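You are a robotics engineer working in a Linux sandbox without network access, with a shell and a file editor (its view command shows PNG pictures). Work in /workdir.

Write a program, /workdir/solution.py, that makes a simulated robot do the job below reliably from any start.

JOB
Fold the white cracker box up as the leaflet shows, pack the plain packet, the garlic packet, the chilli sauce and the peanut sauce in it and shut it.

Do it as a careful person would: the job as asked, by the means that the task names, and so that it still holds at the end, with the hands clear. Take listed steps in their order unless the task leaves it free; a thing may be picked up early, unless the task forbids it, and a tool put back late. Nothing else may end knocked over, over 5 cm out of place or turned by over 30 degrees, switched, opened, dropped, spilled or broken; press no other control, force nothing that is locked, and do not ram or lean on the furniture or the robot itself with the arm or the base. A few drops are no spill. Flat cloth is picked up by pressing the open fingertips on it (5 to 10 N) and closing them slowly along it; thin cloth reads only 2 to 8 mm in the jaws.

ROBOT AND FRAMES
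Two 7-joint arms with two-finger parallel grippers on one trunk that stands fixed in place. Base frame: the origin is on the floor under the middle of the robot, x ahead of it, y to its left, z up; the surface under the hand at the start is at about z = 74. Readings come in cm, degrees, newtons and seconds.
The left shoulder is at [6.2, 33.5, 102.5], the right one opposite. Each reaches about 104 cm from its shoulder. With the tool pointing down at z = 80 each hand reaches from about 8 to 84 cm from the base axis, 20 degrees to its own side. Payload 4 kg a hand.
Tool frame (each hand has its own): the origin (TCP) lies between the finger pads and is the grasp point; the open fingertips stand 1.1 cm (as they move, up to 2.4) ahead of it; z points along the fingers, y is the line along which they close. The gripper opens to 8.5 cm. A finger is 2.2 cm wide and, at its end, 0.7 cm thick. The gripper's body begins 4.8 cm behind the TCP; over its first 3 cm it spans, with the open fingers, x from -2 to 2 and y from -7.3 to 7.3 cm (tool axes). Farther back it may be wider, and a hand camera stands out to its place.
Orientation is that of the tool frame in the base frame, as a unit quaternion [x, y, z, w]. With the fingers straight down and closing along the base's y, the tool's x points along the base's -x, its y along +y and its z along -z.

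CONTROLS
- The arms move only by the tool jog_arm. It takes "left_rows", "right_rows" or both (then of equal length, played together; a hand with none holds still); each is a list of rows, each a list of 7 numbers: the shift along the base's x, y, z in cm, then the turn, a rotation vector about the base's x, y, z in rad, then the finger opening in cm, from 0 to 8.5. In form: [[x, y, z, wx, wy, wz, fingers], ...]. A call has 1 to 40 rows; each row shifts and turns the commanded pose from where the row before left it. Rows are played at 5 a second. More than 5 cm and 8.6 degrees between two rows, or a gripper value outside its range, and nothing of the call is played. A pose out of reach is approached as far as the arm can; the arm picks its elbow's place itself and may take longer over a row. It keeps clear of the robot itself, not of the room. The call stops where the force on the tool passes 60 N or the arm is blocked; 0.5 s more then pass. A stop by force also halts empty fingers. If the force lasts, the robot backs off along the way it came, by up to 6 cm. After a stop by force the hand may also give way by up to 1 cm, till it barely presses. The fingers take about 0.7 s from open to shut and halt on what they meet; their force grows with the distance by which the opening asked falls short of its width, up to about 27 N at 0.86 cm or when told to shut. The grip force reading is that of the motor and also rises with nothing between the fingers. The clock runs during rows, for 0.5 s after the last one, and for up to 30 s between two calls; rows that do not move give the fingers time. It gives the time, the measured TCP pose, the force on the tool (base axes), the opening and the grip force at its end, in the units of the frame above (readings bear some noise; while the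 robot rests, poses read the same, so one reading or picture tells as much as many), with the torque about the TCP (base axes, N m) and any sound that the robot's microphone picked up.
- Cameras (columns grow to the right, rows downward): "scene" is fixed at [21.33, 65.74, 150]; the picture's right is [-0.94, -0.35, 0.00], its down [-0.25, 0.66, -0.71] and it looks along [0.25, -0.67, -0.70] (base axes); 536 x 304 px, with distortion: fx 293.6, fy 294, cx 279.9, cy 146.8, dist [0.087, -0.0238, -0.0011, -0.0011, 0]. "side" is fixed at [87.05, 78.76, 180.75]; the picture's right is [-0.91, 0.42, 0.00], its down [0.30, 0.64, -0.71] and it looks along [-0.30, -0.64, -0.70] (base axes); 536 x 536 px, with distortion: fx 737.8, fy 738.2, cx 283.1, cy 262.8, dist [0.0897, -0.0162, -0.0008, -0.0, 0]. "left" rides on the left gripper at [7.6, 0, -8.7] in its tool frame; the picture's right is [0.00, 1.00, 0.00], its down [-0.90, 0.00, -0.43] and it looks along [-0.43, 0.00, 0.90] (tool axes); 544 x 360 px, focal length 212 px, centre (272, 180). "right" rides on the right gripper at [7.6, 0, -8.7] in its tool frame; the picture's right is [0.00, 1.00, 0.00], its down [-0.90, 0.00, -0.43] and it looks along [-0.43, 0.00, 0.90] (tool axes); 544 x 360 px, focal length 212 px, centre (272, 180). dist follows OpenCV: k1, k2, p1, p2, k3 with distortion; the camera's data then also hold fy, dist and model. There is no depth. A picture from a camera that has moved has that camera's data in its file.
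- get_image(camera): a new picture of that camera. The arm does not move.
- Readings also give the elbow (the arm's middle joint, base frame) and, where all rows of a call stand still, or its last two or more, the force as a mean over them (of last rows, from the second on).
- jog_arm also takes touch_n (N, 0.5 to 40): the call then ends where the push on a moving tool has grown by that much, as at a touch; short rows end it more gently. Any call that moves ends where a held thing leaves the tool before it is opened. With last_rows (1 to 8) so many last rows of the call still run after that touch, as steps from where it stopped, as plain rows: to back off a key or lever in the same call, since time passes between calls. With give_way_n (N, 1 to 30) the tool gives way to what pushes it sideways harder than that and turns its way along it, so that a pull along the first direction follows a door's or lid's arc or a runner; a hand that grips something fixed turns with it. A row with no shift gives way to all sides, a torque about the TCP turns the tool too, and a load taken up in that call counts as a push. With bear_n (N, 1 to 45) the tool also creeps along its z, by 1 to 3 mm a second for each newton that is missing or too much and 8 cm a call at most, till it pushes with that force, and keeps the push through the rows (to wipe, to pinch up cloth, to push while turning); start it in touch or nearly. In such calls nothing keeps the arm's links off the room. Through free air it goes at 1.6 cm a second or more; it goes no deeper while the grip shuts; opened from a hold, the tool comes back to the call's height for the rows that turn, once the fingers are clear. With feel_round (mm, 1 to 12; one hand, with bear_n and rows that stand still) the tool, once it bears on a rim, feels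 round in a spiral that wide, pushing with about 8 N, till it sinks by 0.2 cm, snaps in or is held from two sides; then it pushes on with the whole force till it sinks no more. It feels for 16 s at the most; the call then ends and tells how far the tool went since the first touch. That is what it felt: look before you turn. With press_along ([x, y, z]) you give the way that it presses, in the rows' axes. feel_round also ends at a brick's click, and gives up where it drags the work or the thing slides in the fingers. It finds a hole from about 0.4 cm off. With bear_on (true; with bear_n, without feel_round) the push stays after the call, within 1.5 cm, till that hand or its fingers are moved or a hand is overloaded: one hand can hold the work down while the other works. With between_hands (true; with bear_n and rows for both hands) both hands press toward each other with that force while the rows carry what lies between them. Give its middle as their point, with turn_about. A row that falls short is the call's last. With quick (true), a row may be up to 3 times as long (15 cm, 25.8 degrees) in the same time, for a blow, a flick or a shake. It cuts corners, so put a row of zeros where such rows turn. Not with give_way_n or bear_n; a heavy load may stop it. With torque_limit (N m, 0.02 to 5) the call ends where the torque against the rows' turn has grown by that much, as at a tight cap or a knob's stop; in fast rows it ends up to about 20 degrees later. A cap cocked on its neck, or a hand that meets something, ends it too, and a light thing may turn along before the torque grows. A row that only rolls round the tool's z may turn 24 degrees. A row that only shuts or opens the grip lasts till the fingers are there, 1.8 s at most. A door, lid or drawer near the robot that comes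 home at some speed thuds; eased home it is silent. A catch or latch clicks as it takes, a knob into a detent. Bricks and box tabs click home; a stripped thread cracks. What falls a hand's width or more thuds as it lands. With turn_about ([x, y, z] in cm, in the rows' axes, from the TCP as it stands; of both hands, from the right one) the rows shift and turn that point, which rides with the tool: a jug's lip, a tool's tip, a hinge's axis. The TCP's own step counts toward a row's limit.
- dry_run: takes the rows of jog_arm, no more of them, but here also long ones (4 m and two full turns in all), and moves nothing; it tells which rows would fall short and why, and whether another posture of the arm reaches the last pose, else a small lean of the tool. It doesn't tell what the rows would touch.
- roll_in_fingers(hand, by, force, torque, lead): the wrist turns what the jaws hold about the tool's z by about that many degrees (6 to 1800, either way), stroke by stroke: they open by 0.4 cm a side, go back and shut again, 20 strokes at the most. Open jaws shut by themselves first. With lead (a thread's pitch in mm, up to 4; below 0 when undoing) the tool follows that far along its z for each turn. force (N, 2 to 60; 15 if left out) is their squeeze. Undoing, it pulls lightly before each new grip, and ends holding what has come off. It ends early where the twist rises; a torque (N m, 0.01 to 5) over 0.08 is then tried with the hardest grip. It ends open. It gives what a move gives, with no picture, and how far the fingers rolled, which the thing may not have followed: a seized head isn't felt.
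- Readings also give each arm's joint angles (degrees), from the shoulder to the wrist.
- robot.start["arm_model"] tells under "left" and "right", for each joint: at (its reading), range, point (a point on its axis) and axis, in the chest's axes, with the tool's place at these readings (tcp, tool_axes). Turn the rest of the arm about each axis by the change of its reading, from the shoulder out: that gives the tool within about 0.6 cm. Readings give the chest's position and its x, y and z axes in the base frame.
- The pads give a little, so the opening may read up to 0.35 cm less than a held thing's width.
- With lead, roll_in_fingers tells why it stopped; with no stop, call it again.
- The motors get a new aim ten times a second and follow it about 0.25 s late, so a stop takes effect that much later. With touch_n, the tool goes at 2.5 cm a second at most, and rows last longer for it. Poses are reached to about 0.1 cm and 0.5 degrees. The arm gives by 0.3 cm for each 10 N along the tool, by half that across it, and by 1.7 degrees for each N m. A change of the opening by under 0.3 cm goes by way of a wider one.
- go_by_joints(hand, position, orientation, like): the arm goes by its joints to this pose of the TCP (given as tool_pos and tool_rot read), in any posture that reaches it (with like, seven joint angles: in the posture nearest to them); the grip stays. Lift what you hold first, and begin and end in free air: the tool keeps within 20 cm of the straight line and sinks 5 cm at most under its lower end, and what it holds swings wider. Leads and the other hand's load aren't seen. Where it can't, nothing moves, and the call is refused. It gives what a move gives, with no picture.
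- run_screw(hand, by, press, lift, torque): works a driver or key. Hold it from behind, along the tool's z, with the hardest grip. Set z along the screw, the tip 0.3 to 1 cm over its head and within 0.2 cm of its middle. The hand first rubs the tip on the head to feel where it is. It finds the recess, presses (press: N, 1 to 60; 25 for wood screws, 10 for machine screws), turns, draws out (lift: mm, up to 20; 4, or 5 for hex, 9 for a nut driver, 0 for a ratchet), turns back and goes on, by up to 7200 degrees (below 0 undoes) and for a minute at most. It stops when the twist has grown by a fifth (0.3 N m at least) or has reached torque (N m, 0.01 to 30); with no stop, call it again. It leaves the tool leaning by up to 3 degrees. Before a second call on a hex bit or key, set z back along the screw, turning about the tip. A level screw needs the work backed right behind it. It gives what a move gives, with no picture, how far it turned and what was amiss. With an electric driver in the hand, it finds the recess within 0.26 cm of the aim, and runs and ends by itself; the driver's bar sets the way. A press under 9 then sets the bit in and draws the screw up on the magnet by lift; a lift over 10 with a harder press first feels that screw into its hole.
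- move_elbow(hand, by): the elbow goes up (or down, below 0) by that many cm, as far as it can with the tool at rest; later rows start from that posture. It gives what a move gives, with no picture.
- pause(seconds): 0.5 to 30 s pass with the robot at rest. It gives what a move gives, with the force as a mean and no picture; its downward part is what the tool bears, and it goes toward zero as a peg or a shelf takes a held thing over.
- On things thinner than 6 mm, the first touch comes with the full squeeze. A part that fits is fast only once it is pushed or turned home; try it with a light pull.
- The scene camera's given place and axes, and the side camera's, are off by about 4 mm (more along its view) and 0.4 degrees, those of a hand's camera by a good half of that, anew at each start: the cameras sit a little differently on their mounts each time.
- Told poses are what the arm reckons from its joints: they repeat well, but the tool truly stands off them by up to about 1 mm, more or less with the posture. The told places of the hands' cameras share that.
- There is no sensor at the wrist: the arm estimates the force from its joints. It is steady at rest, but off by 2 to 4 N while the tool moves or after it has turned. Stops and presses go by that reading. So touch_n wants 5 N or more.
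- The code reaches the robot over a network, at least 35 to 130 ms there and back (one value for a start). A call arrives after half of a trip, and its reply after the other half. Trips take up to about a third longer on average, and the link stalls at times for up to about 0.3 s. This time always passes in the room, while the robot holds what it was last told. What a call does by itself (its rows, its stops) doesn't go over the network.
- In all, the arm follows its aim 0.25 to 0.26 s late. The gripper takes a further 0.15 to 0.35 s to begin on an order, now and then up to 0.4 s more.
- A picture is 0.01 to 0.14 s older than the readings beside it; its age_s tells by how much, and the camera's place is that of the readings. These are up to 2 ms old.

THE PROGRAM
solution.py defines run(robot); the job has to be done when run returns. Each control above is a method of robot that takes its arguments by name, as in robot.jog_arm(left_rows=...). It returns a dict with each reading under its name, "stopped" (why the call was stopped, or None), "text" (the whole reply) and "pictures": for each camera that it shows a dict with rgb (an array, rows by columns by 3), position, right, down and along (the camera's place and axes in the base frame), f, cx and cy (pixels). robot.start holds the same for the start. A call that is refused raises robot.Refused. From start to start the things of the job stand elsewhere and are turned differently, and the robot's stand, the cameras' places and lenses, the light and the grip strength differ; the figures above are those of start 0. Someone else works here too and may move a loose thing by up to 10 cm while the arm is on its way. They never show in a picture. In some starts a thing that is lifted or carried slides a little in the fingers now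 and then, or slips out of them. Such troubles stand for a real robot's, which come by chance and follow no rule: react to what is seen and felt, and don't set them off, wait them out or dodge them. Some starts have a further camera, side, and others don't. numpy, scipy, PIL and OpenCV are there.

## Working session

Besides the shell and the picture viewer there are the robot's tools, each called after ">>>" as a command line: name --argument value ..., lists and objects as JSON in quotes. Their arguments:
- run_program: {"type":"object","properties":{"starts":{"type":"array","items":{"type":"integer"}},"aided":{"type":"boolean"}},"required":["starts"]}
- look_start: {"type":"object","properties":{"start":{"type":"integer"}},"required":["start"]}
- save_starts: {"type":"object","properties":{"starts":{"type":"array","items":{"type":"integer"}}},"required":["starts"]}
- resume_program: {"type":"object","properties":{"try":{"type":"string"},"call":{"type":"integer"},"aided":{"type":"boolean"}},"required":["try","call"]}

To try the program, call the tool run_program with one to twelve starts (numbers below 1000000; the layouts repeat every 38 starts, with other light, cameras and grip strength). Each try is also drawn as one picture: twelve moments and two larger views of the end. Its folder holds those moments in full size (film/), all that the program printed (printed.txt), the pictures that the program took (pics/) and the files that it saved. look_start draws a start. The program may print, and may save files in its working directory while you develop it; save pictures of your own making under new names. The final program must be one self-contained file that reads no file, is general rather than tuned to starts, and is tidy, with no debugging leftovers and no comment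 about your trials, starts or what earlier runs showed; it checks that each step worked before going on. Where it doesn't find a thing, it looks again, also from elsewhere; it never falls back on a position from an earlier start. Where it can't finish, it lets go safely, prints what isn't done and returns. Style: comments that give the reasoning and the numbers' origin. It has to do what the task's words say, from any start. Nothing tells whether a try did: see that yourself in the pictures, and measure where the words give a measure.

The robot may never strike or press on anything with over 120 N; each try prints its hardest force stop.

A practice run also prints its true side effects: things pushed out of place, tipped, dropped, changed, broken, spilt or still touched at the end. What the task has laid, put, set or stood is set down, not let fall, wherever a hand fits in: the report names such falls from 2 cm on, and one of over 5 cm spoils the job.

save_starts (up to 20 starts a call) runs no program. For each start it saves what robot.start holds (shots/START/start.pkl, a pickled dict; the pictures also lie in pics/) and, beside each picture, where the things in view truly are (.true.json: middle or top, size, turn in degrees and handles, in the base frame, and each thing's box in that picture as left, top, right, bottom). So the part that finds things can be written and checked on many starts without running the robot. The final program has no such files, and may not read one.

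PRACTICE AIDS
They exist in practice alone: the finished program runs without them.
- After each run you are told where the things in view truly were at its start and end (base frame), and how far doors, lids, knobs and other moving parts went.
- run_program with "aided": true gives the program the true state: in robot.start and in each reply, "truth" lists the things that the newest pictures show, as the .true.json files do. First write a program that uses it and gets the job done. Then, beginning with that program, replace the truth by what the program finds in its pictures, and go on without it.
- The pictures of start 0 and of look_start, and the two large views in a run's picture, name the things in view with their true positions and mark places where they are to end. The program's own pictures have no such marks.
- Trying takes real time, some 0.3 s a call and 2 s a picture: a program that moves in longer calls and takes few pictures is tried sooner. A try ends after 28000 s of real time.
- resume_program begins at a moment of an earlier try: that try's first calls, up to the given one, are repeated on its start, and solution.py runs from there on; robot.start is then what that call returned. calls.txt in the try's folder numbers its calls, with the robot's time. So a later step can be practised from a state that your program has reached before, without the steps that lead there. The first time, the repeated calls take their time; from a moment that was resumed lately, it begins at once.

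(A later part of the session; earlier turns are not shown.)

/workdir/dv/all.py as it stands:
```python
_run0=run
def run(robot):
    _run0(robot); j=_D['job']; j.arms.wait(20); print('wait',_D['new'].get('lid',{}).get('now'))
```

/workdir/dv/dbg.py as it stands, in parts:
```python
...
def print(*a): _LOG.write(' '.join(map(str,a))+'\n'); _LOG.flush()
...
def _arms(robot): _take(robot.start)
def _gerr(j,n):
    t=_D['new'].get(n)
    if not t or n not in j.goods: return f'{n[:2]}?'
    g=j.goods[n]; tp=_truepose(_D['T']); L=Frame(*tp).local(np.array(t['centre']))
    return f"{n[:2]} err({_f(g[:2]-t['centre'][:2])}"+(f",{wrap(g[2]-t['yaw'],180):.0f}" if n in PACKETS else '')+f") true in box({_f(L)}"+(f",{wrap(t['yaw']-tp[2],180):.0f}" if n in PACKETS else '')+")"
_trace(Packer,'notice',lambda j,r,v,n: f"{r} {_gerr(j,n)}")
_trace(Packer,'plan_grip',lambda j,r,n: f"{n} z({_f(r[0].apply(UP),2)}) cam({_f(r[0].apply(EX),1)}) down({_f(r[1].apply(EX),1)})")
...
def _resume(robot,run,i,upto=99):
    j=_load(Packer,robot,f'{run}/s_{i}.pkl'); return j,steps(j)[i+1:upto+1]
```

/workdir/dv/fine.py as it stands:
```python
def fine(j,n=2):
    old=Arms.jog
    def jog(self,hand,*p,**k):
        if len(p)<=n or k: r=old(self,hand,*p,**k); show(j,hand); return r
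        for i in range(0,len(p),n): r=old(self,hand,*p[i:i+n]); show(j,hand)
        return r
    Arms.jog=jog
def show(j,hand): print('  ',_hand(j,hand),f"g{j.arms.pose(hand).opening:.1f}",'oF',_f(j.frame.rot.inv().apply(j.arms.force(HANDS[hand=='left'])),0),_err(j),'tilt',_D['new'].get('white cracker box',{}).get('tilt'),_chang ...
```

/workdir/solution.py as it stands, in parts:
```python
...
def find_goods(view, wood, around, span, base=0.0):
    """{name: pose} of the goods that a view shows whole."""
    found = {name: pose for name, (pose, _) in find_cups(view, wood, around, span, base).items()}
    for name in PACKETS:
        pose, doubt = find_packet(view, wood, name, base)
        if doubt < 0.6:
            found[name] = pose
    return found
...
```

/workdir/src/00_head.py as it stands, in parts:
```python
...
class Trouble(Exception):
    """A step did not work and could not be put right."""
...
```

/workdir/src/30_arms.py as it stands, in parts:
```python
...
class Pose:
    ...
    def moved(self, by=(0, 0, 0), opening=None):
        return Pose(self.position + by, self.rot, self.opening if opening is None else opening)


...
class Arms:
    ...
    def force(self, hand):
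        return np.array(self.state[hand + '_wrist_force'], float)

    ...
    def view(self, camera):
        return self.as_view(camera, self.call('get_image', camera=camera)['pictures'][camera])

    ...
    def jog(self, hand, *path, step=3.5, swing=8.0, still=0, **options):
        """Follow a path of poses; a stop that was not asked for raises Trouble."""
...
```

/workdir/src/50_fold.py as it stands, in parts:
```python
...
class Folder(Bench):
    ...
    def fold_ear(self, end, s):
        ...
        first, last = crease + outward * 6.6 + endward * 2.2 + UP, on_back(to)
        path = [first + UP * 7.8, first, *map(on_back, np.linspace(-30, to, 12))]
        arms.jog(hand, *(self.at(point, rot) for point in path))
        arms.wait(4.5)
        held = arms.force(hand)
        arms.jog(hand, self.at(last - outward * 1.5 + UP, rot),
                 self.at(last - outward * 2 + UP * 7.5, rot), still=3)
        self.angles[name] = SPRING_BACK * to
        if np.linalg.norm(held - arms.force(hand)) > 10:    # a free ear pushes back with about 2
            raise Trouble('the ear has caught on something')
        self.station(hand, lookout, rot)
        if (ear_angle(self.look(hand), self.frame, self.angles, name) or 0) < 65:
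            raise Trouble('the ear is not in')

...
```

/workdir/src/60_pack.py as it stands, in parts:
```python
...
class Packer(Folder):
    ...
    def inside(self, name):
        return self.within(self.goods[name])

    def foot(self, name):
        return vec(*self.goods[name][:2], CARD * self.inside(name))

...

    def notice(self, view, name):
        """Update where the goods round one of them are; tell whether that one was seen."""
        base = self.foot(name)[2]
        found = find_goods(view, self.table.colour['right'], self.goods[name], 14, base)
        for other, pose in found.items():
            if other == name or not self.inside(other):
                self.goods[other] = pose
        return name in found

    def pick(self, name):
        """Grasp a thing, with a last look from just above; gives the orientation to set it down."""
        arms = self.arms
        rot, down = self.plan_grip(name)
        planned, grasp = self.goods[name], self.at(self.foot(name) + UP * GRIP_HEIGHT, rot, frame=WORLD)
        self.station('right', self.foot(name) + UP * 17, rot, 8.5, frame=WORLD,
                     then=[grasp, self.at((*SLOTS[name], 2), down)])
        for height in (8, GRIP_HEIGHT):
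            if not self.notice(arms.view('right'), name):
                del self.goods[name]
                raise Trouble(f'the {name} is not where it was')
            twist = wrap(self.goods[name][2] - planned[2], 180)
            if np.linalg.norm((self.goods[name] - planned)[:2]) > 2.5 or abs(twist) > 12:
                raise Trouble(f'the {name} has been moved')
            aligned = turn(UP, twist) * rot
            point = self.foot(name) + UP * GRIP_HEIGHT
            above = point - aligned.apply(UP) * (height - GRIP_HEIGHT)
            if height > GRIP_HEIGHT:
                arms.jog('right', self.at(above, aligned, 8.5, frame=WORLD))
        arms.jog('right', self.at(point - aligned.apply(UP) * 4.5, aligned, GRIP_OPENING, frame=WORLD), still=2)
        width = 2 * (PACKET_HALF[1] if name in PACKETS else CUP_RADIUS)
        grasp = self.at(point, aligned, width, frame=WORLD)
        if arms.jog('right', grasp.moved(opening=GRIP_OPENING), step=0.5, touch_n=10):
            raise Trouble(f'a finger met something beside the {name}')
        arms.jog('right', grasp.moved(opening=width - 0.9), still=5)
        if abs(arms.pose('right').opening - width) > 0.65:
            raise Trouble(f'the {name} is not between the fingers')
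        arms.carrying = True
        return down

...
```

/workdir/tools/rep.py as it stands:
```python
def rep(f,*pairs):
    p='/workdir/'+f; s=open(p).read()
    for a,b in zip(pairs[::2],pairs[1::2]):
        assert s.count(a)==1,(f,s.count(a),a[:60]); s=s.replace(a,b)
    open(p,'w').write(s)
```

>>> resume_program --try "058_start14" --call 108 --aided true

```text
start 14: the program ran to its end; ended at 244 s after 24 calls; force stops 0; side effects: order box is still touched; picture: runs/063_start14/film.png
truly, at the start (base frame, cm): white cracker box middle [60.2, -4.0, 74.1], turned 3.0 degrees; plain packet middle [46.8, -38.1, 75.7], turned 112.0 degrees; white cracker box inside top [60.2, -3.9, 74.3], turned 3.0 degrees; garlic packet middle [55.4, -34.5, 75.7], turned -89.0 degrees; chilli sauce middle [67.9, -39.6, 75.7], turned -67.0 degrees; peanut sauce middle [76.6, -26.4, 75.7], turned 10.0 degrees; white cracker box left side middle [48.1, -4.8, 74.1], turned to 0.0 degrees (shut 90.0, open 0.0); white cracker box left back ear middle [47.5, 5.7, 74.1], turned to 0.0 degrees (shut 90.0, open 0.0); white cracker box left front ear middle [48.8, -15.5, 74.1], turned to -0.0 degrees (shut 90.0, open 0.0); white cracker box left lid wing middle [47.9, 16.2, 74.1], turned to 0.0 degrees (shut 90.0, open 0.0); white cracker box back wall middle [59.5, 6.5, 74.1], turned to -0.0 degrees (shut 90.0, open 0.0); white cracker box inner wall middle [61.1, -20.0, 74.1], turned to 0.0 degrees (shut 90.0, open 0.0); white cracker box wall top middle [61.0, -17.3, 74.1], turned to -0.0 degrees (shut 90.0, open 0.0); white cracker box front wall middle [60.8, -14.6, 74.1], turned to -0.0 degrees (shut 90.0, open 0.0); white cracker box lid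 middle [58.9, 16.6, 74.1], turned to 0.0 degrees (shut 90.0, open 0.0); white cracker box lid flap middle [58.3, 26.1, 74.1], turned to 0.0 degrees (shut 90.0, open 0.0)
truly, at the end (base frame, cm): white cracker box middle [51.2, 2.5, 74.1], turned -1.0 degrees; plain packet middle [46.8, -38.1, 75.7], turned 112.0 degrees; white cracker box inside top [51.2, 2.7, 74.3], turned -1.0 degrees; garlic packet middle [55.4, -34.5, 75.7], turned -89.0 degrees; chilli sauce middle [67.9, -39.6, 75.7], turned -67.0 degrees; peanut sauce middle [76.6, -26.4, 75.7], turned 10.0 degrees; white cracker box back wall middle [51.3, 13.1, 74.1], turned to 0.2 degrees (shut 90.0, open 0.0); white cracker box left back ear middle [44.2, 10.3, 76.7], turned to 92.1 degrees (shut 90.0, open 0.0); white cracker box right back ear middle [58.5, 10.4, 76.7], turned to 86.5 degrees (shut 90.0, open 0.0); white cracker box left side middle [41.3, 2.6, 76.6], turned to 85.7 degrees (shut 90.0, open 0.0); white cracker box right side middle [61.0, 2.3, 76.6], turned to 85.4 degrees (shut 90.0, open 0.0); white cracker box left front ear middle [44.1, -5.6, 76.8], turned to 82.7 degrees (shut 90.0, open 0.0); white cracker box front wall middle [51.0, -8.1, 74.1], turned to -0.0 degrees (shut 90.0, open 0.0); white cracker box lid middle [51.5, 23.1, 74.2], turned to -0.2 degrees (shut 90.0, open 0.0); white cracker box wall top middle [51.0, -10.8, 74.2], turned to 0.1 degrees (shut 90.0, open 0.0); white cracker box right front ear middle [62.8, -7.7, 76.4], turned to -42.8 degrees (shut 90.0, open 0.0)
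truly, parts that move: white cracker box left side turns from 90 (shut) to 0 (open) degrees: 0 at the start, 0 to 161.5 on the way, 85.7 at the end; white cracker box left back ear turns from 90 (shut) to 0 (open) degrees: 0 at the start, -78.9 to 157.7 on the way, 92.1 at the end; white cracker box left front ear turns from 90 (shut) to 0 (open) degrees: -0 at the start, -78.9 to 143.5 on the way, 82.7 at the end; white cracker box left lid wing turns from 90 (shut) to 0 (open) degrees: 0 at the start, 0 to 0.1 on the way, 0.1 at the end; white cracker box back wall turns from 90 (shut) to 0 (open) degrees: -0 at the start, -0.1 to 0.3 on the way, 0.2 at the end; white cracker box inner wall turns from 90 (shut) to 0 (open) degrees: 0 at the start, 0 to 0 on the way, 0 at the end; white cracker box wall top turns from 90 (shut) to 0 (open) degrees: -0 at the start, -0 to 0.1 on the way, 0.1 at the end; white cracker box front wall turns from 90 (shut) to 0 (open) degrees: -0 at the start, -0 to 0.2 on the way, -0 at the end
```

```bash
cd /workdir && cat runs/063_start14/log.txt | cut -c1-200
```

```text
115 look l e(-0.0,0.0,0.2) 101/155  LS=86 LFE=-43 LBE=92 RBE=86
119 pin l(-0.0,2.9,0.8) F(-2,5,37) RS=85 RFE=-43
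120 look r e(-0.2,0.0,0.1) 101/148  
   r(-16.2,-9.9,1.0) F(4,-4,2) g0.0 oF -2,5,37 e(-0.2,0.0,0.1) tilt 0 
   r(-11.8,-11.0,1.0) F(4,-4,2) g0.0 oF -2,5,37 e(-0.2,0.0,0.1) tilt 0 LFE=-13
   r(-9.9,-11.7,1.0) F(3,-5,1) g0.0 oF -2,5,37 e(-0.2,0.0,0.1) tilt 0 LS=90 LFE=14
   r(-7.9,-11.3,1.0) F(3,-4,1) g0.0 oF -2,5,37 e(-0.2,0.0,0.1) tilt 0 LFE=46
   r(-6.2,-9.5,1.8) F(4,-6,1) g0.0 oF -2,5,37 e(-0.2,0.0,0.1) tilt 0 LFE=84
   r(-5.8,-7.7,2.7) F(4,-5,1) g0.0 oF -2,5,37 e(-0.2,0.0,0.1) tilt 0 LFE=116
   r(-6.2,-5.8,1.3) F(6,-4,1) g0.0 oF -2,5,37 e(-0.2,0.0,0.1) tilt 0 LFE=144
   r(-4.2,-5.7,8.7) F(5,-5,0) g0.0 oF -2,5,37 e(-0.2,0.0,0.1) tilt 0 LS=86 LFE=83
   r(-4.3,-5.7,19.6) F(6,-4,-1) g0.0 oF -2,5,37 e(-0.2,0.0,0.1) tilt 0 
   r(-3.0,-9.0,20.0) F(5,-3,1) g0.0 oF -2,6,38 e(-0.2,0.0,0.1) tilt 0 
132 look r e(-0.1,0.0,0.1) 96/141  
  ear~ 80.0
132 == 6 fold_ear t=244 e(-0.1,0.0,0.1) 
```

```bash
cd /workdir && cat > dv/e1.py <<'E'
def run(robot):
    _arms(robot); j,st=_resume(robot,'058_start14',5,6)
    oh=j.hold
    def hold(*a,**k):
        oh(*a,**k); fine(j,99); ow=j.arms.wait
        def wait(s):
            ow(s); show(j,'right')
        j.arms.wait=wait
    j.hold=hold
    try: st[0][1](*st[0][2:])
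    except Trouble as e: print(e)
E
./build fine.py e1.py; sed -n '116,126p' runs/058_start14/calls.txt | cut -c1-200; grep -A3 "^120 look" runs/058_start14/log.txt
```

```text
116 220.4 s jog_arm
117 222.4 s jog_arm
118 223.9 s jog_arm
119 225.1 s jog_arm
120 225.2 s get_image
121 230.1 s jog_arm
122 235.2 s pause
123 237.1 s jog_arm
124 239.0 s jog_arm
125 239.9 s jog_arm
126 241.5 s jog_arm
120 look r e(-0.1,0.1,0.1) 105/150  
123 FAIL 6 e(-0.1,0.1,0.1) LFE=84
Could not fold the near front ear in: the ear has caught on something.
132 look l e(-0.1,0.0,0.1) 94/136  
```

>>> resume_program --try "058_start14" --call 108 --aided true

```text
start 14: the program ran to its end; ended at 238 s after 16 calls; force stops 0; side effects: order box is still touched; picture: runs/064_start14/film.png
truly, at the start (base frame, cm): white cracker box middle [60.2, -4.0, 74.1], turned 3.0 degrees; plain packet middle [46.8, -38.1, 75.7], turned 112.0 degrees; white cracker box inside top [60.2, -3.9, 74.3], turned 3.0 degrees; garlic packet middle [55.4, -34.5, 75.7], turned -89.0 degrees; chilli sauce middle [67.9, -39.6, 75.7], turned -67.0 degrees; peanut sauce middle [76.6, -26.4, 75.7], turned 10.0 degrees; white cracker box left side middle [48.1, -4.8, 74.1], turned to 0.0 degrees (shut 90.0, open 0.0); white cracker box left back ear middle [47.5, 5.7, 74.1], turned to 0.0 degrees (shut 90.0, open 0.0); white cracker box left front ear middle [48.8, -15.5, 74.1], turned to -0.0 degrees (shut 90.0, open 0.0); white cracker box left lid wing middle [47.9, 16.2, 74.1], turned to 0.0 degrees (shut 90.0, open 0.0); white cracker box back wall middle [59.5, 6.5, 74.1], turned to -0.0 degrees (shut 90.0, open 0.0); white cracker box inner wall middle [61.1, -20.0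, 74.1], turned to 0.0 degrees (shut 90.0, open 0.0); white cracker box wall top middle [61.0, -17.3, 74.1], turned to -0.0 degrees (shut 90.0, open 0.0); white cracker box front wall middle [60.8, -14.6, 74.1], turned to -0.0 degrees (shut 90.0, open 0.0); white cracker box lid middle [58.9, 16.6, 74.1], turned to 0.0 degrees (shut 90.0, open 0.0); white cracker box lid flap middle [58.3, 26.1, 74.1], turned to 0.0 degrees (shut 90.0, open 0.0)
truly, at the end (base frame, cm): white cracker box middle [51.1, 2.5, 74.1], turned -1.0 degrees; plain packet middle [46.8, -38.1, 75.7], turned 112.0 degrees; white cracker box inside top [51.1, 2.6, 74.3], turned -1.0 degrees; garlic packet middle [55.4, -34.5, 75.7], turned -89.0 degrees; chilli sauce middle [67.9, -39.6, 75.7], turned -67.0 degrees; peanut sauce middle [76.6, -26.4, 75.7], turned 10.0 degrees; white cracker box back wall middle [51.3, 13.0, 74.1], turned to 0.2 degrees (shut 90.0, open 0.0); white cracker box left back ear middle [44.2, 10.3, 76.6], turned to 92.1 degrees (shut 90.0, open 0.0); white cracker box right back ear middle [58.4, 10.3, 76.7], turned to 86.5 degrees (shut 90.0, open 0.0); white cracker box left front ear middle [44.2, -5.5, 76.7], turned to 85.1 degrees (shut 90.0, open 0.0); white cracker box left side middle [41.4, 2.6, 76.6], turned to 87.6 degrees (shut 90.0, open 0.0); white cracker box right side middle [61.0, 2.3, 76.6], turned to 85.4 degrees (shut 90.0, open 0.0); white cracker box front wall middle [51.0, -8.1, 74.2], turned to -0.0 degrees (shut 90.0, open 0.0); white cracker box wall top middle [50.9, -10.9, 74.2], turned to 0.1 degrees (shut 90.0, open 0.0); white cracker box inner wall middle [50.9, -13.5, 74.2], turned to 0.1 degrees (shut 90.0, open 0.0); white cracker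 box lid middle [51.4, 23.1, 74.2], turned to -0.2 degrees (shut 90.0, open 0.0)
truly, parts that move: white cracker box left side turns from 90 (shut) to 0 (open) degrees: 0 at the start, 0 to 92.1 on the way, 87.6 at the end; white cracker box left back ear turns from 90 (shut) to 0 (open) degrees: 0 at the start, 0 to 92.2 on the way, 92.1 at the end; white cracker box left front ear turns from 90 (shut) to 0 (open) degrees: -0 at the start, -42.9 to 146.6 on the way, 85.1 at the end; white cracker box left lid wing turns from 90 (shut) to 0 (open) degrees: 0 at the start, 0 to 0.1 on the way, 0.1 at the end; white cracker box back wall turns from 90 (shut) to 0 (open) degrees: -0 at the start, -0 to 0.2 on the way, 0.2 at the end; white cracker box inner wall turns from 90 (shut) to 0 (open) degrees: 0 at the start, 0 to 0.1 on the way, 0.1 at the end; white cracker box wall top turns from 90 (shut) to 0 (open) degrees: -0 at the start, -0 to 0.1 on the way, 0.1 at the end; white cracker box front wall turns from 90 (shut) to 0 (open) degrees: -0 at the start, -0 to 0.1 on the way, -0 at the end
```

```bash
cd /workdir && cat runs/064_start14/log.txt | cut -c1-200
```

```text
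115 look l e(-0.1,0.0,-0.2) 88/144  LS=86 LFE=-43 LBE=92 RBE=86
120 pin l(0.0,3.0,0.8) F(-2,6,40) RS=85 RFE=-43
121 look r e(-0.1,-0.0,0.1) 103/148  
   r(-6.4,-5.7,1.9) F(1,-10,13) g0.0 oF -2,6,39 e(-0.1,-0.0,0.1) tilt 0 LS=92 LFE=147
   r(-6.3,-5.7,1.9) F(2,-8,12) g0.0 oF -2,6,39 e(-0.1,-0.0,0.1) tilt 0 
   r(-4.4,-5.7,8.9) F(5,-3,0) g0.0 oF -2,6,39 e(-0.1,-0.0,0.1) tilt 0 LS=88 LFE=85
124 FAIL 6 e(-0.1,-0.0,0.1) 
the ear has caught on something
```

```bash
cd /workdir && export OMP_NUM_THREADS=1 OPENBLAS_NUM_THREADS=1 && cat > /tmp/p.py <<'E'
import sys; sys.path.insert(0,'tools')
from rep import rep
rep('src/50_fold.py','''        if np.linalg.norm(held - arms.force(hand)) > 10:    # a free ear pushes back with about 2
''','''        if np.hypot(*(held - arms.force(hand))[:2]) > 11:   # a free ear pushes back with about 2
''')
rep('src/60_pack.py','''    def notice(self, view, name):
        """Update where the goods round one of them are; tell whether that one was seen."""
        base = self.foot(name)[2]
        found = find_goods(view, self.table.colour['right'], self.goods[name], 14, base)
        for other, pose in found.items():
            if other == name or not self.inside(other):
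                self.goods[other] = pose
        return name in found
''','''    def notice(self, name):
        """Update where the goods round one of them are, from higher up if it is not seen."""
        arms, base = self.arms, self.foot(name)[2]
        home = arms.aim['right']
        for shift in ((0, 0, 0), (-3, 3, 5)):
            if any(shift):
                arms.jog('right', home.moved(shift))
            found = find_goods(arms.view('right'), self.table.colour['right'], self.goods[name],
                               14, base)
            if any(shift):
                arms.jog('right', home)
            self.goods.update((other, pose) for other, pose in found.items()
                              if other == name or not self.inside(other))
            if name in found:
                return
        del self.goods[name]
        raise Trouble(f'the {name} is not where it was')
''','''            if not self.notice(arms.view('right'), name):
                del self.goods[name]
                raise Trouble(f'the {name} is not where it was')
''','''            self.notice(name)
''')
rep('dv/dbg.py','''lambda j,r,v,n: f"{r} {_gerr(j,n)}")''','''lambda j,r,n: f"{_gerr(j,n)}")''')
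E
python3 /tmp/p.py; ./build all.py; python3 tools/kmock.py 2 23 2>&1 | tail -20
```

```text
2 t582 c270 apart2.7@34 wall8@244 lim13@12r[78,32,92,97,-32,85,-162] miss0@324 end-49.5@0 | 59,6,-6 -> 50,4,0 ; 50,4,0 -> 51,-7,0 ['Could not roll the front wall over and lock it: the fingers missed the inner wall.']
23 t556 c269 apart2.7@34 wall6.6@132 lim0@12r[74,21,74,97,-20,78,-175] miss0@323 end-49.5@0 | 44,5,-3 -> 41,4,-3 ; 41,4,-3 -> 47,-7,0 ['Could not roll the front wall over and lock it: the fingers missed the inner wall.']
```

>>> run_program --starts '[7,9,10,12,14,23,17,18,20,22,24,25]' --aided true

```text
start 7: the program ran to its end; ended at 699 s after 334 calls; force stops 0; side effects: none; picture: runs/065_start7/film.png
truly, at the start (base frame, cm): white cracker box middle [45.6, -4.6, 74.1], turned 0.0 degrees; plain packet middle [35.3, -30.5, 75.7], turned -83.0 degrees; white cracker box inside top [45.6, -4.4, 74.3], turned 0.0 degrees; garlic packet middle [67.6, -37.6, 75.7], turned 12.0 degrees; chilli sauce middle [47.7, -29.3, 75.7], turned 129.0 degrees; peanut sauce middle [51.8, -37.8, 75.7], turned -55.0 degrees; white cracker box left side middle [33.6, -4.7, 74.1], turned to 0.0 degrees (shut 90.0, open 0.0); white cracker box left back ear middle [33.5, 5.8, 74.1], turned to 0.0 degrees (shut 90.0, open 0.0); white cracker box back wall middle [45.6, 6.0, 74.1], turned to -0.0 degrees (shut 90.0, open 0.0); white cracker box left front ear middle [33.7, -15.4, 74.1], turned to -0.0 degrees (shut 90.0, open 0.0); white cracker box front wall middle [45.7, -15.2, 74.1], turned to -0.0 degrees (shut 90.0, open 0.0); white cracker box inner wall middle [45.8, -20.6, 74.1], turned to 0.0 degrees (shut 90.0, open 0.0); white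 cracker box left lid wing middle [34.4, 16.3, 74.1], turned to 0.0 degrees (shut 90.0, open 0.0); white cracker box wall top middle [45.8, -17.9, 74.1], turned to -0.0 degrees (shut 90.0, open 0.0); white cracker box lid middle [45.5, 16.0, 74.1], turned to 0.0 degrees (shut 90.0, open 0.0); white cracker box right side middle [57.7, -4.5, 74.1], turned to 0.0 degrees (shut 90.0, open 0.0)
truly, at the end (base frame, cm): white cracker box middle [43.2, -5.9, 74.1], turned -1.0 degrees; plain packet middle [40.8, -0.9, 76.0], turned -1.0 degrees; white cracker box inside top [43.2, -5.7, 74.3], turned -1.0 degrees; garlic packet middle [40.3, -8.4, 76.0], turned -1.0 degrees; chilli sauce middle [48.4, -1.8, 76.0], turned 130.0 degrees; peanut sauce middle [48.8, -8.4, 76.0], turned 5.0 degrees; white cracker box wall top middle [43.1, -13.7, 78.9], turned to 94.0 degrees (shut 90.0, open 0.0); white cracker box lid flap middle [43.1, -12.9, 77.1], turned to 87.4 degrees (shut 90.0, open 0.0); white cracker box front wall middle [43.1, -14.1, 76.6], turned to 89.4 degrees (shut 90.0, open 0.0); white cracker box inner wall middle [43.1, -13.3, 76.5], turned to 85.1 degrees (shut 90.0, open 0.0); white cracker box lid middle [43.2, -5.2, 79.0], turned to 92.1 degrees (shut 90.0, open 0.0); white cracker box left front ear middle [36.4, -13.6, 76.6], turned to 89.6 degrees (shut 90.0, open 0.0); white cracker box right front ear middle [49.8, -13.8, 76.5], turned to 89.6 degrees (shut 90.0, open 0.0); white cracker box back wall middle [43.3, 2.4, 76.6], turned to 87.4 degrees (shut 90.0, open 0.0); white cracker box left back ear middle [36.4, 2.1, 76.5], turned to 89.4 degrees (shut 90.0, open 0.0); white cracker box left lid wing middle [34.3, -5.4, 77.2], turned to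 99.2 degrees (shut 90.0, open 0.0)
truly, parts that move: white cracker box left side turns from 90 (shut) to 0 (open) degrees: 0 at the start, 0 to 161.3 on the way, 90 at the end; white cracker box left back ear turns from 90 (shut) to 0 (open) degrees: 0 at the start, -78.9 to 156.3 on the way, 89.4 at the end; white cracker box back wall turns from 90 (shut) to 0 (open) degrees: -0 at the start, -0.2 to 90.5 on the way, 87.4 at the end; white cracker box left front ear turns from 90 (shut) to 0 (open) degrees: -0 at the start, -78.9 to 148.5 on the way, 89.6 at the end; white cracker box front wall turns from 90 (shut) to 0 (open) degrees: -0 at the start, -0 to 90.7 on the way, 89.4 at the end; white cracker box inner wall turns from 90 (shut) to 0 (open) degrees: 0 at the start, 0 to 109 on the way, 85.1 at the end; white cracker box left lid wing turns from 90 (shut) to 0 (open) degrees: 0 at the start, 0 to 172 on the way, 99.2 at the end; white cracker box wall top turns from 90 (shut) to 0 (open) degrees: -0 at the start, -0 to 98.2 on the way, 94 at the end

start 9: the program ran to its end; ended at 757 s after 374 calls; force stops 0; side effects: none; picture: runs/065_start9/film.png
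truly, at the start (base frame, cm): white cracker box middle [47.7, -4.5, 74.1], turned -5.0 degrees; plain packet middle [44.3, -34.2, 75.7], turned 94.0 degrees; white cracker box inside top [47.7, -4.3, 74.3], turned -5.0 degrees; garlic packet middle [60.1, -45.1, 75.7], turned 98.0 degrees; chilli sauce middle [55.9, -33.4, 75.7], turned -143.0 degrees; peanut sauce middle [69.4, -22.8, 75.7], turned -67.0 degrees; white cracker box left back ear middle [36.6, 7.1, 74.1], turned to 0.0 degrees (shut 90.0, open 0.0); white cracker box left side middle [35.7, -3.4, 74.1], turned to 0.0 degrees (shut 90.0, open 0.0); white cracker box back wall middle [48.6, 6.1, 74.1], turned to -0.0 degrees (shut 90.0, open 0.0); white cracker box left lid wing middle [38.5, 17.3, 74.1], turned to 0.0 degrees (shut 90.0, open 0.0); white cracker box lid middle [49.5, 16.1, 74.1], turned to 0.0 degrees (shut 90.0, open 0.0); white cracker box left front ear middle [34.7, -14.1, 74.1], turned to -0.0 degrees (shut 90.0, open 0.0); white cracker box front wall middle [46.8, -15.0, 74.1], turned to -0.0 degrees (shut 90.0, open 0.0); white cracker box wall top middle [46.5, -17.7, 74.1], turned to -0.0 degrees (shut 90.0, open 0.0); white cracker box right back ear middle [60.6, 5.0, 74.1], turned to 0.0 degrees (shut 90.0, open 0.0); white cracker box right side middle [59.7, -5.5, 74.1], turned to 0.0 degrees (shut 90.0, open 0.0)
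truly, at the end (base frame, cm): white cracker box middle [51.5, -12.0, 74.1], turned 5.0 degrees; plain packet middle [48.3, -8.2, 76.0], turned 5.0 degrees; white cracker box inside top [51.4, -11.9, 74.3], turned 5.0 degrees; garlic packet middle [49.4, -14.9, 76.0], turned -174.0 degrees; chilli sauce middle [56.2, -7.8, 76.0], turned -138.0 degrees; peanut sauce middle [56.8, -14.4, 76.0], turned -62.0 degrees; white cracker box wall top middle [52.1, -19.9, 78.9], turned to 92.4 degrees (shut 90.0, open 0.0); white cracker box lid flap middle [52.0, -19.0, 76.9], turned to 86.8 degrees (shut 90.0, open 0.0); white cracker box front wall middle [52.1, -20.2, 76.6], turned to 89.4 degrees (shut 90.0, open 0.0); white cracker box inner wall middle [52.1, -19.5, 76.6], turned to 86.8 degrees (shut 90.0, open 0.0); white cracker box lid middle [51.4, -11.3, 78.9], turned to 92.8 degrees (shut 90.0, open 0.0); white cracker box right front ear middle [58.8, -19.3, 76.6], turned to 89.6 degrees (shut 90.0, open 0.0); white cracker box left front ear middle [45.4, -20.4, 76.5], turned to 89.6 degrees (shut 90.0, open 0.0); white cracker box back wall middle [50.8, -3.8, 76.6], turned to 87.4 degrees (shut 90.0, open 0.0); white cracker box right lid wing middle [60.3, -10.9, 77.1], turned to 100.5 degrees (shut 90.0, open 0.0); white cracker box left lid wing middle [42.5, -12.4, 77.1], turned to 97.1 degrees (shut 90.0, open 0.0)
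truly, parts that move: white cracker box left back ear turns from 90 (shut) to 0 (open) degrees: 0 at the start, -78.9 to 151.7 on the way, 89.4 at the end; white cracker box left side turns from 90 (shut) to 0 (open) degrees: 0 at the start, -0.1 to 161.2 on the way, 90.3 at the end; white cracker box back wall turns from 90 (shut) to 0 (open) degrees: -0 at the start, -0.3 to 90.5 on the way, 87.4 at the end; white cracker box left lid wing turns from 90 (shut) to 0 (open) degrees: 0 at the start, 0 to 172 on the way, 97.1 at the end; white cracker box lid turns from 90 (shut) to 0 (open) degrees: 0 at the start, -1.7 to 92.8 on the way, 92.8 at the end; white cracker box left front ear turns from 90 (shut) to 0 (open) degrees: -0 at the start, -78.8 to 141.4 on the way, 89.6 at the end; white cracker box front wall turns from 90 (shut) to 0 (open) degrees: -0 at the start, -0 to 91.1 on the way, 89.4 at the end; white cracker box wall top turns from 90 (shut) to 0 (open) degrees: -0 at the start, -0 to 98.5 on the way, 92.4 at the end

start 10: the program ran to its end; ended at 799 s after 406 calls; force stops 0; side effects: none; picture: runs/065_start10/film.png
truly, at the start (base frame, cm): white cracker box middle [53.8, -13.9, 74.1], turned -11.0 degrees; plain packet middle [43.6, -42.8, 75.7], turned -178.0 degrees; white cracker box inside top [53.9, -13.7, 74.3], turned -11.0 degrees; garlic packet middle [59.1, -40.3, 75.7], turned 104.0 degrees; chilli sauce middle [76.9, -31.5, 75.7], turned -126.0 degrees; peanut sauce middle [68.8, -44.2, 75.7], turned 78.0 degrees; white cracker box left back ear middle [44.1, -1.2, 74.1], turned to 0.0 degrees (shut 90.0, open 0.0); white cracker box left side middle [42.0, -11.5, 74.1], turned to 0.0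 degrees (shut 90.0, open 0.0); white cracker box left lid wing middle [47.1, 8.8, 74.1], turned to 0.0 degrees (shut 90.0, open 0.0); white cracker box back wall middle [55.9, -3.5, 74.1], turned to -0.0 degrees (shut 90.0, open 0.0); white cracker box left front ear middle [39.9, -22.1, 74.1], turned to -0.0 degrees (shut 90.0, open 0.0); white cracker box lid middle [57.9, 6.3, 74.1], turned to 0.0 degrees (shut 90.0, open 0.0); white cracker box front wall middle [51.8, -24.3, 74.1], turned to -0.0 degrees (shut 90.0, open 0.0); white cracker box lid flap middle [59.8, 15.8, 74.1], turned to 0.0 degrees (shut 90.0, open 0.0); white cracker box wall top middle [51.2, -26.9, 74.1], turned to -0.0 degrees (shut 90.0, open 0.0); slotted post middle [43.5, 34.2, 82.0], turned -90.0 degrees
truly, at the end (base frame, cm): white cracker box middle [48.3, -15.5, 74.1], turned 8.0 degrees; plain packet middle [44.8, -11.9, 76.0], turned -172.0 degrees; white cracker box inside top [48.2, -15.3, 74.3], turned 8.0 degrees; garlic packet middle [46.1, -18.6, 76.0], turned -172.0 degrees; chilli sauce middle [52.8, -11.0, 76.0], turned -127.0 degrees; peanut sauce middle [53.7, -17.5, 76.0], turned 12.0 degrees; white cracker box wall top middle [49.4, -23.2, 78.9], turned to 92.2 degrees (shut 90.0, open 0.0); white cracker box lid flap middle [49.3, -22.4, 77.0], turned to 87.2 degrees (shut 90.0, open 0.0); white cracker box front wall middle [49.4, -23.6, 76.6], turned to 89.4 degrees (shut 90.0, open 0.0); white cracker box inner wall middle [49.3, -22.9, 76.6], turned to 86.9 degrees (shut 90.0, open 0.0); white cracker box lid middle [48.2, -14.8, 79.0], turned to 92.4 degrees (shut 90.0, open 0.0); white cracker box right front ear middle [56.0, -22.3, 76.5], turned to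 89.6 degrees (shut 90.0, open 0.0); white cracker box left front ear middle [42.8, -24.2, 76.5], turned to 89.6 degrees (shut 90.0, open 0.0); white cracker box back wall middle [47.1, -7.3, 76.6], turned to 87.5 degrees (shut 90.0, open 0.0); white cracker box left back ear middle [40.3, -8.8, 76.5], turned to 90.6 degrees (shut 90.0, open 0.0); white cracker box right lid wing middle [57.0, -13.8, 77.2], turned to 100.5 degrees (shut 90.0, open 0.0)
truly, parts that move: white cracker box left back ear turns from 90 (shut) to 0 (open) degrees: 0 at the start, -78.9 to 160.6 on the way, 90.6 at the end; white cracker box left side turns from 90 (shut) to 0 (open) degrees: 0 at the start, 0 to 161.3 on the way, 90.5 at the end; white cracker box left lid wing turns from 90 (shut) to 0 (open) degrees: 0 at the start, 0 to 172 on the way, 97.9 at the end; white cracker box back wall turns from 90 (shut) to 0 (open) degrees: -0 at the start, -0.2 to 90.6 on the way, 87.5 at the end; white cracker box left front ear turns from 90 (shut) to 0 (open) degrees: -0 at the start, -78.9 to 140 on the way, 89.6 at the end; white cracker box lid turns from 90 (shut) to 0 (open) degrees: 0 at the start, -1.4 to 92.4 on the way, 92.4 at the end; white cracker box front wall turns from 90 (shut) to 0 (open) degrees: -0 at the start, -0 to 91.2 on the way, 89.4 at the end; white cracker box lid flap turns from 90 (shut) to 0 (open) degrees: 0 at the start, -0.1 to 143.4 on the way, 87.2 at the end

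start 12: the program ran to its end; ended at 728 s after 353 calls; force stops 0; side effects: none; picture: runs/065_start12/film.png
truly, at the start (base frame, cm): white cracker box middle [58.5, -13.2, 74.1], turned -28.0 degrees; plain packet middle [74.4, -34.4, 75.7], turned 90.0 degrees; white cracker box inside top [58.6, -13.1, 74.3], turned -28.0 degrees; garlic packet middle [68.0, -46.0, 75.7], turned 140.0 degrees; chilli sauce middle [56.4, -43.5, 75.7], turned -22.0 degrees; peanut sauce middle [45.2, -39.9, 75.7], turned -159.0 degrees; white cracker box left side middle [47.9, -7.6, 74.1], turned to 0.0 degrees (shut 90.0, open 0.0); white cracker box left front ear middle [42.9, -17.1, 74.1], turned to -0.0 degrees (shut 90.0, open 0.0); white cracker box left back ear middle [52.8, 1.7, 74.1], turned to 0.0 degrees (shut 90.0, open 0.0); white cracker box front wall middle [53.6, -22.6, 74.1], turned to -0.0 degrees (shut 90.0, open 0.0); white cracker box inner wall middle [51.0, -27.4, 74.1], turned to 0.0 degrees (shut 90.0, open 0.0); white cracker box wall top middle [52.3, -25.0, 74.1], turned to -0.0 degrees (shut 90.0, open 0.0); white cracker box left lid wing middle [58.5, 10.4, 74.1], turned to 0.0 degrees (shut 90.0, open 0.0); white cracker box back wall middle [63.5, -3.9, 74.1], turned to -0.0 degrees (shut 90.0, open 0.0); slotted post middle [48.5, 29.2, 82.0], turned -90.0 degrees; white cracker box lid middle [68.2, 5.0, 74.1], turned to 0.0 degrees (shut 90.0, open 0.0)
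truly, at the end (base frame, cm): white cracker box middle [52.0, -17.9, 74.1], turned 9.0 degrees; plain packet middle [48.5, -14.0, 76.0], turned 9.0 degrees; white cracker box inside top [52.0, -17.8, 74.3], turned 9.0 degrees; garlic packet middle [50.0, -20.7, 76.0], turned -171.0 degrees; chilli sauce middle [56.3, -13.1, 76.0], turned -27.0 degrees; peanut sauce middle [57.3, -19.7, 76.0], turned -163.0 degrees; white cracker box wall top middle [53.2, -25.7, 78.9], turned to 94.5 degrees (shut 90.0, open 0.0); white cracker box lid flap middle [53.1, -24.9, 77.0], turned to 86.9 degrees (shut 90.0, open 0.0); white cracker box front wall middle [53.3, -26.0, 76.6], turned to 89.4 degrees (shut 90.0, open 0.0); white cracker box inner wall middle [53.1, -25.3, 76.5], turned to 84.7 degrees (shut 90.0, open 0.0); white cracker box lid middle [51.9, -17.2, 78.9], turned to 92.7 degrees (shut 90.0, open 0.0); white cracker box left front ear middle [46.6, -26.7, 76.5], turned to 89.6 degrees (shut 90.0, open 0.0); white cracker box right front ear middle [59.8, -24.6, 76.6], turned to 89.6 degrees (shut 90.0, open 0.0); white cracker box back wall middle [50.7, -9.8, 76.6], turned to 87.4 degrees (shut 90.0, open 0.0); white cracker box left lid wing middle [43.1, -18.9, 77.1], turned to 98.5 degrees (shut 90.0, open 0.0); white cracker box left back ear middle [43.9, -11.3, 76.5], turned to 89.5 degrees (shut 90.0, open 0.0)
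truly, parts that move: white cracker box left side turns from 90 (shut) to 0 (open) degrees: 0 at the start, 0 to 161.2 on the way, 90.1 at the end; white cracker box left front ear turns from 90 (shut) to 0 (open) degrees: -0 at the start, -78.9 to 147.6 on the way, 89.6 at the end; white cracker box left back ear turns from 90 (shut) to 0 (open) degrees: 0 at the start, -78.9 to 156.5 on the way, 89.5 at the end; white cracker box front wall turns from 90 (shut) to 0 (open) degrees: -0 at the start, -0 to 90.8 on the way, 89.4 at the end; white cracker box inner wall turns from 90 (shut) to 0 (open) degrees: 0 at the start, 0 to 109.1 on the way, 84.7 at the end; white cracker box wall top turns from 90 (shut) to 0 (open) degrees: -0 at the start, -0 to 98.1 on the way, 94.5 at the end; white cracker box left lid wing turns from 90 (shut) to 0 (open) degrees: 0 at the start, -0.1 to 172 on the way, 98.5 at the end; white cracker box back wall turns from 90 (shut) to 0 (open) degrees: -0 at the start, -0.2 to 90.5 on the way, 87.4 at the end

start 14: the program ran to its end; ended at 723 s after 363 calls; force stops 0; side effects: none; picture: runs/065_start14/film.png
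truly, at the start (base frame, cm): white cracker box middle [60.2, -4.0, 74.1], turned 3.0 degrees; plain packet middle [46.8, -38.1, 75.7], turned 112.0 degrees; white cracker box inside top [60.2, -3.9, 74.3], turned 3.0 degrees; garlic packet middle [55.4, -34.5, 75.7], turned -89.0 degrees; chilli sauce middle [67.9, -39.6, 75.7], turned -67.0 degrees; peanut sauce middle [76.6, -26.4, 75.7], turned 10.0 degrees; white cracker box left side middle [48.1, -4.8, 74.1], turned to 0.0 degrees (shut 90.0, open 0.0); white cracker box left back ear middle [47.5, 5.7, 74.1], turned to 0.0 degrees (shut 90.0, open 0.0); white cracker box left front ear middle [48.8, -15.5, 74.1], turned to -0.0 degrees (shut 90.0, open 0.0); white cracker box left lid wing middle [47.9, 16.2, 74.1], turned to 0.0 degrees (shut 90.0, open 0.0); white cracker box back wall middle [59.5, 6.5, 74.1], turned to -0.0 degrees (shut 90.0, open 0.0); white cracker box inner wall middle [61.1, -20.0, 74.1], turned to 0.0 degrees (shut 90.0, open 0.0); white cracker box wall top middle [61.0, -17.3, 74.1], turned to -0.0 degrees (shut 90.0, open 0.0); white cracker box front wall middle [60.8, -14.6, 74.1], turned to -0.0 degrees (shut 90.0, open 0.0); white cracker box lid middle [58.9, 16.6, 74.1], turned to 0.0 degrees (shut 90.0, open 0.0); white cracker box lid flap middle [58.3, 26.1, 74.1], turned to 0.0 degrees (shut 90.0, open 0.0)
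truly, at the end (base frame, cm): white cracker box middle [50.7, -5.0, 74.1], turned 1.0 degrees; white cracker box inside top [50.7, -4.9, 74.3], turned 1.0 degrees; garlic packet middle [47.8, -7.8, 76.0], turned 1.0 degrees; chilli sauce middle [55.7, -1.4, 76.0], turned -142.0 degrees; peanut sauce middle [55.8, -7.9, 76.0], turned 11.0 degrees; white cracker box wall top middle [50.8, -12.9, 78.9], turned to 92.1 degrees (shut 90.0, open 0.0); white cracker box lid flap middle [50.8, -12.1, 77.0], turned to 87.2 degrees (shut 90.0, open 0.0); white cracker box front wall middle [50.8, -13.2, 76.6], turned to 89.4 degrees (shut 90.0, open 0.0); white cracker box inner wall middle [50.8, -12.5, 76.6], turned to 87.1 degrees (shut 90.0, open 0.0); white cracker box lid middle [50.7, -4.3, 79.0], turned to 92.4 degrees (shut 90.0, open 0.0); white cracker box left front ear middle [44.0, -13.0, 76.5], turned to 89.6 degrees (shut 90.0, open 0.0); white cracker box right front ear middle [57.5, -12.8, 76.6], turned to 89.6 degrees (shut 90.0, open 0.0); white cracker box back wall middle [50.6, 3.2, 76.6], turned to 87.4 degrees (shut 90.0, open 0.0); white cracker box left back ear middle [43.7, 2.7, 76.5], turned to 89.5 degrees (shut 90.0, open 0.0); white cracker box left lid wing middle [41.7, -4.7, 77.1], turned to 98.2 degrees (shut 90.0, open 0.0); white cracker box right lid wing middle [59.5, -4.6, 77.2], turned to 100.7 degrees (shut 90.0, open 0.0)
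truly, parts that move: white cracker box left side turns from 90 (shut) to 0 (open) degrees: 0 at the start, 0 to 161.4 on the way, 90 at the end; white cracker box left back ear turns from 90 (shut) to 0 (open) degrees: 0 at the start, -78.8 to 155.4 on the way, 89.5 at the end; white cracker box left front ear turns from 90 (shut) to 0 (open) degrees: -0 at the start, -78.9 to 146.2 on the way, 89.6 at the end; white cracker box left lid wing turns from 90 (shut) to 0 (open) degrees: 0 at the start, 0 to 172 on the way, 98.2 at the end; white cracker box back wall turns from 90 (shut) to 0 (open) degrees: -0 at the start, -0.2 to 90.5 on the way, 87.4 at the end; white cracker box inner wall turns from 90 (shut) to 0 (open) degrees: 0 at the start, 0 to 108.6 on the way, 87.1 at the end; white cracker box wall top turns from 90 (shut) to 0 (open) degrees: -0 at the start, -0 to 98.3 on the way, 92.1 at the end; white cracker box front wall turns from 90 (shut) to 0 (open) degrees: -0 at the start, -0 to 90.7 on the way, 89.4 at the end

start 23: the program ran to its end; ended at 690 s after 370 calls; force stops 0; side effects: none; picture: runs/065_start23/film.png
truly, at the start (base frame, cm): white cracker box middle [43.7, 5.4, 74.1], turned -5.0 degrees; plain packet middle [28.8, -19.1, 75.7], turned 5.0 degrees; white cracker box inside top [43.7, 5.6, 74.3], turned -5.0 degrees; garlic packet middle [41.4, -31.0, 75.7], turned 9.0 degrees; chilli sauce middle [50.0, -20.5, 75.7], turned 101.0 degrees; peanut sauce middle [56.9, -33.3, 75.7], turned -54.0 degrees; white cracker box right side middle [55.7, 4.4, 74.1], turned to 0.0 degrees (shut 90.0, open 0.0); white cracker box right back ear middle [56.5, 14.9, 74.1], turned to 0.0 degrees (shut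 90.0, open 0.0); white cracker box back wall middle [44.5, 16.0, 74.1], turned to -0.0 degrees (shut 90.0, open 0.0); white cracker box right front ear middle [54.8, -6.3, 74.1], turned to -0.0 degrees (shut 90.0, open 0.0); white cracker box front wall middle [42.8, -5.1, 74.1], turned to -0.0 degrees (shut 90.0, open 0.0); white cracker box right lid wing middle [56.4, 25.4, 74.1], turned to 0.0 degrees (shut 90.0, open 0.0); white cracker box wall top middle [42.6, -7.8, 74.1], turned to -0.0 degrees (shut 90.0, open 0.0); white cracker box lid middle [45.4, 26.0, 74.1], turned to 0.0 degrees (shut 90.0, open 0.0); white cracker box inner wall middle [42.4, -10.5, 74.1], turned to 0.0 degrees (shut 90.0, open 0.0); white cracker box left side middle [31.6, 6.4, 74.1], turned to 0.0 degrees (shut 90.0, open 0.0)
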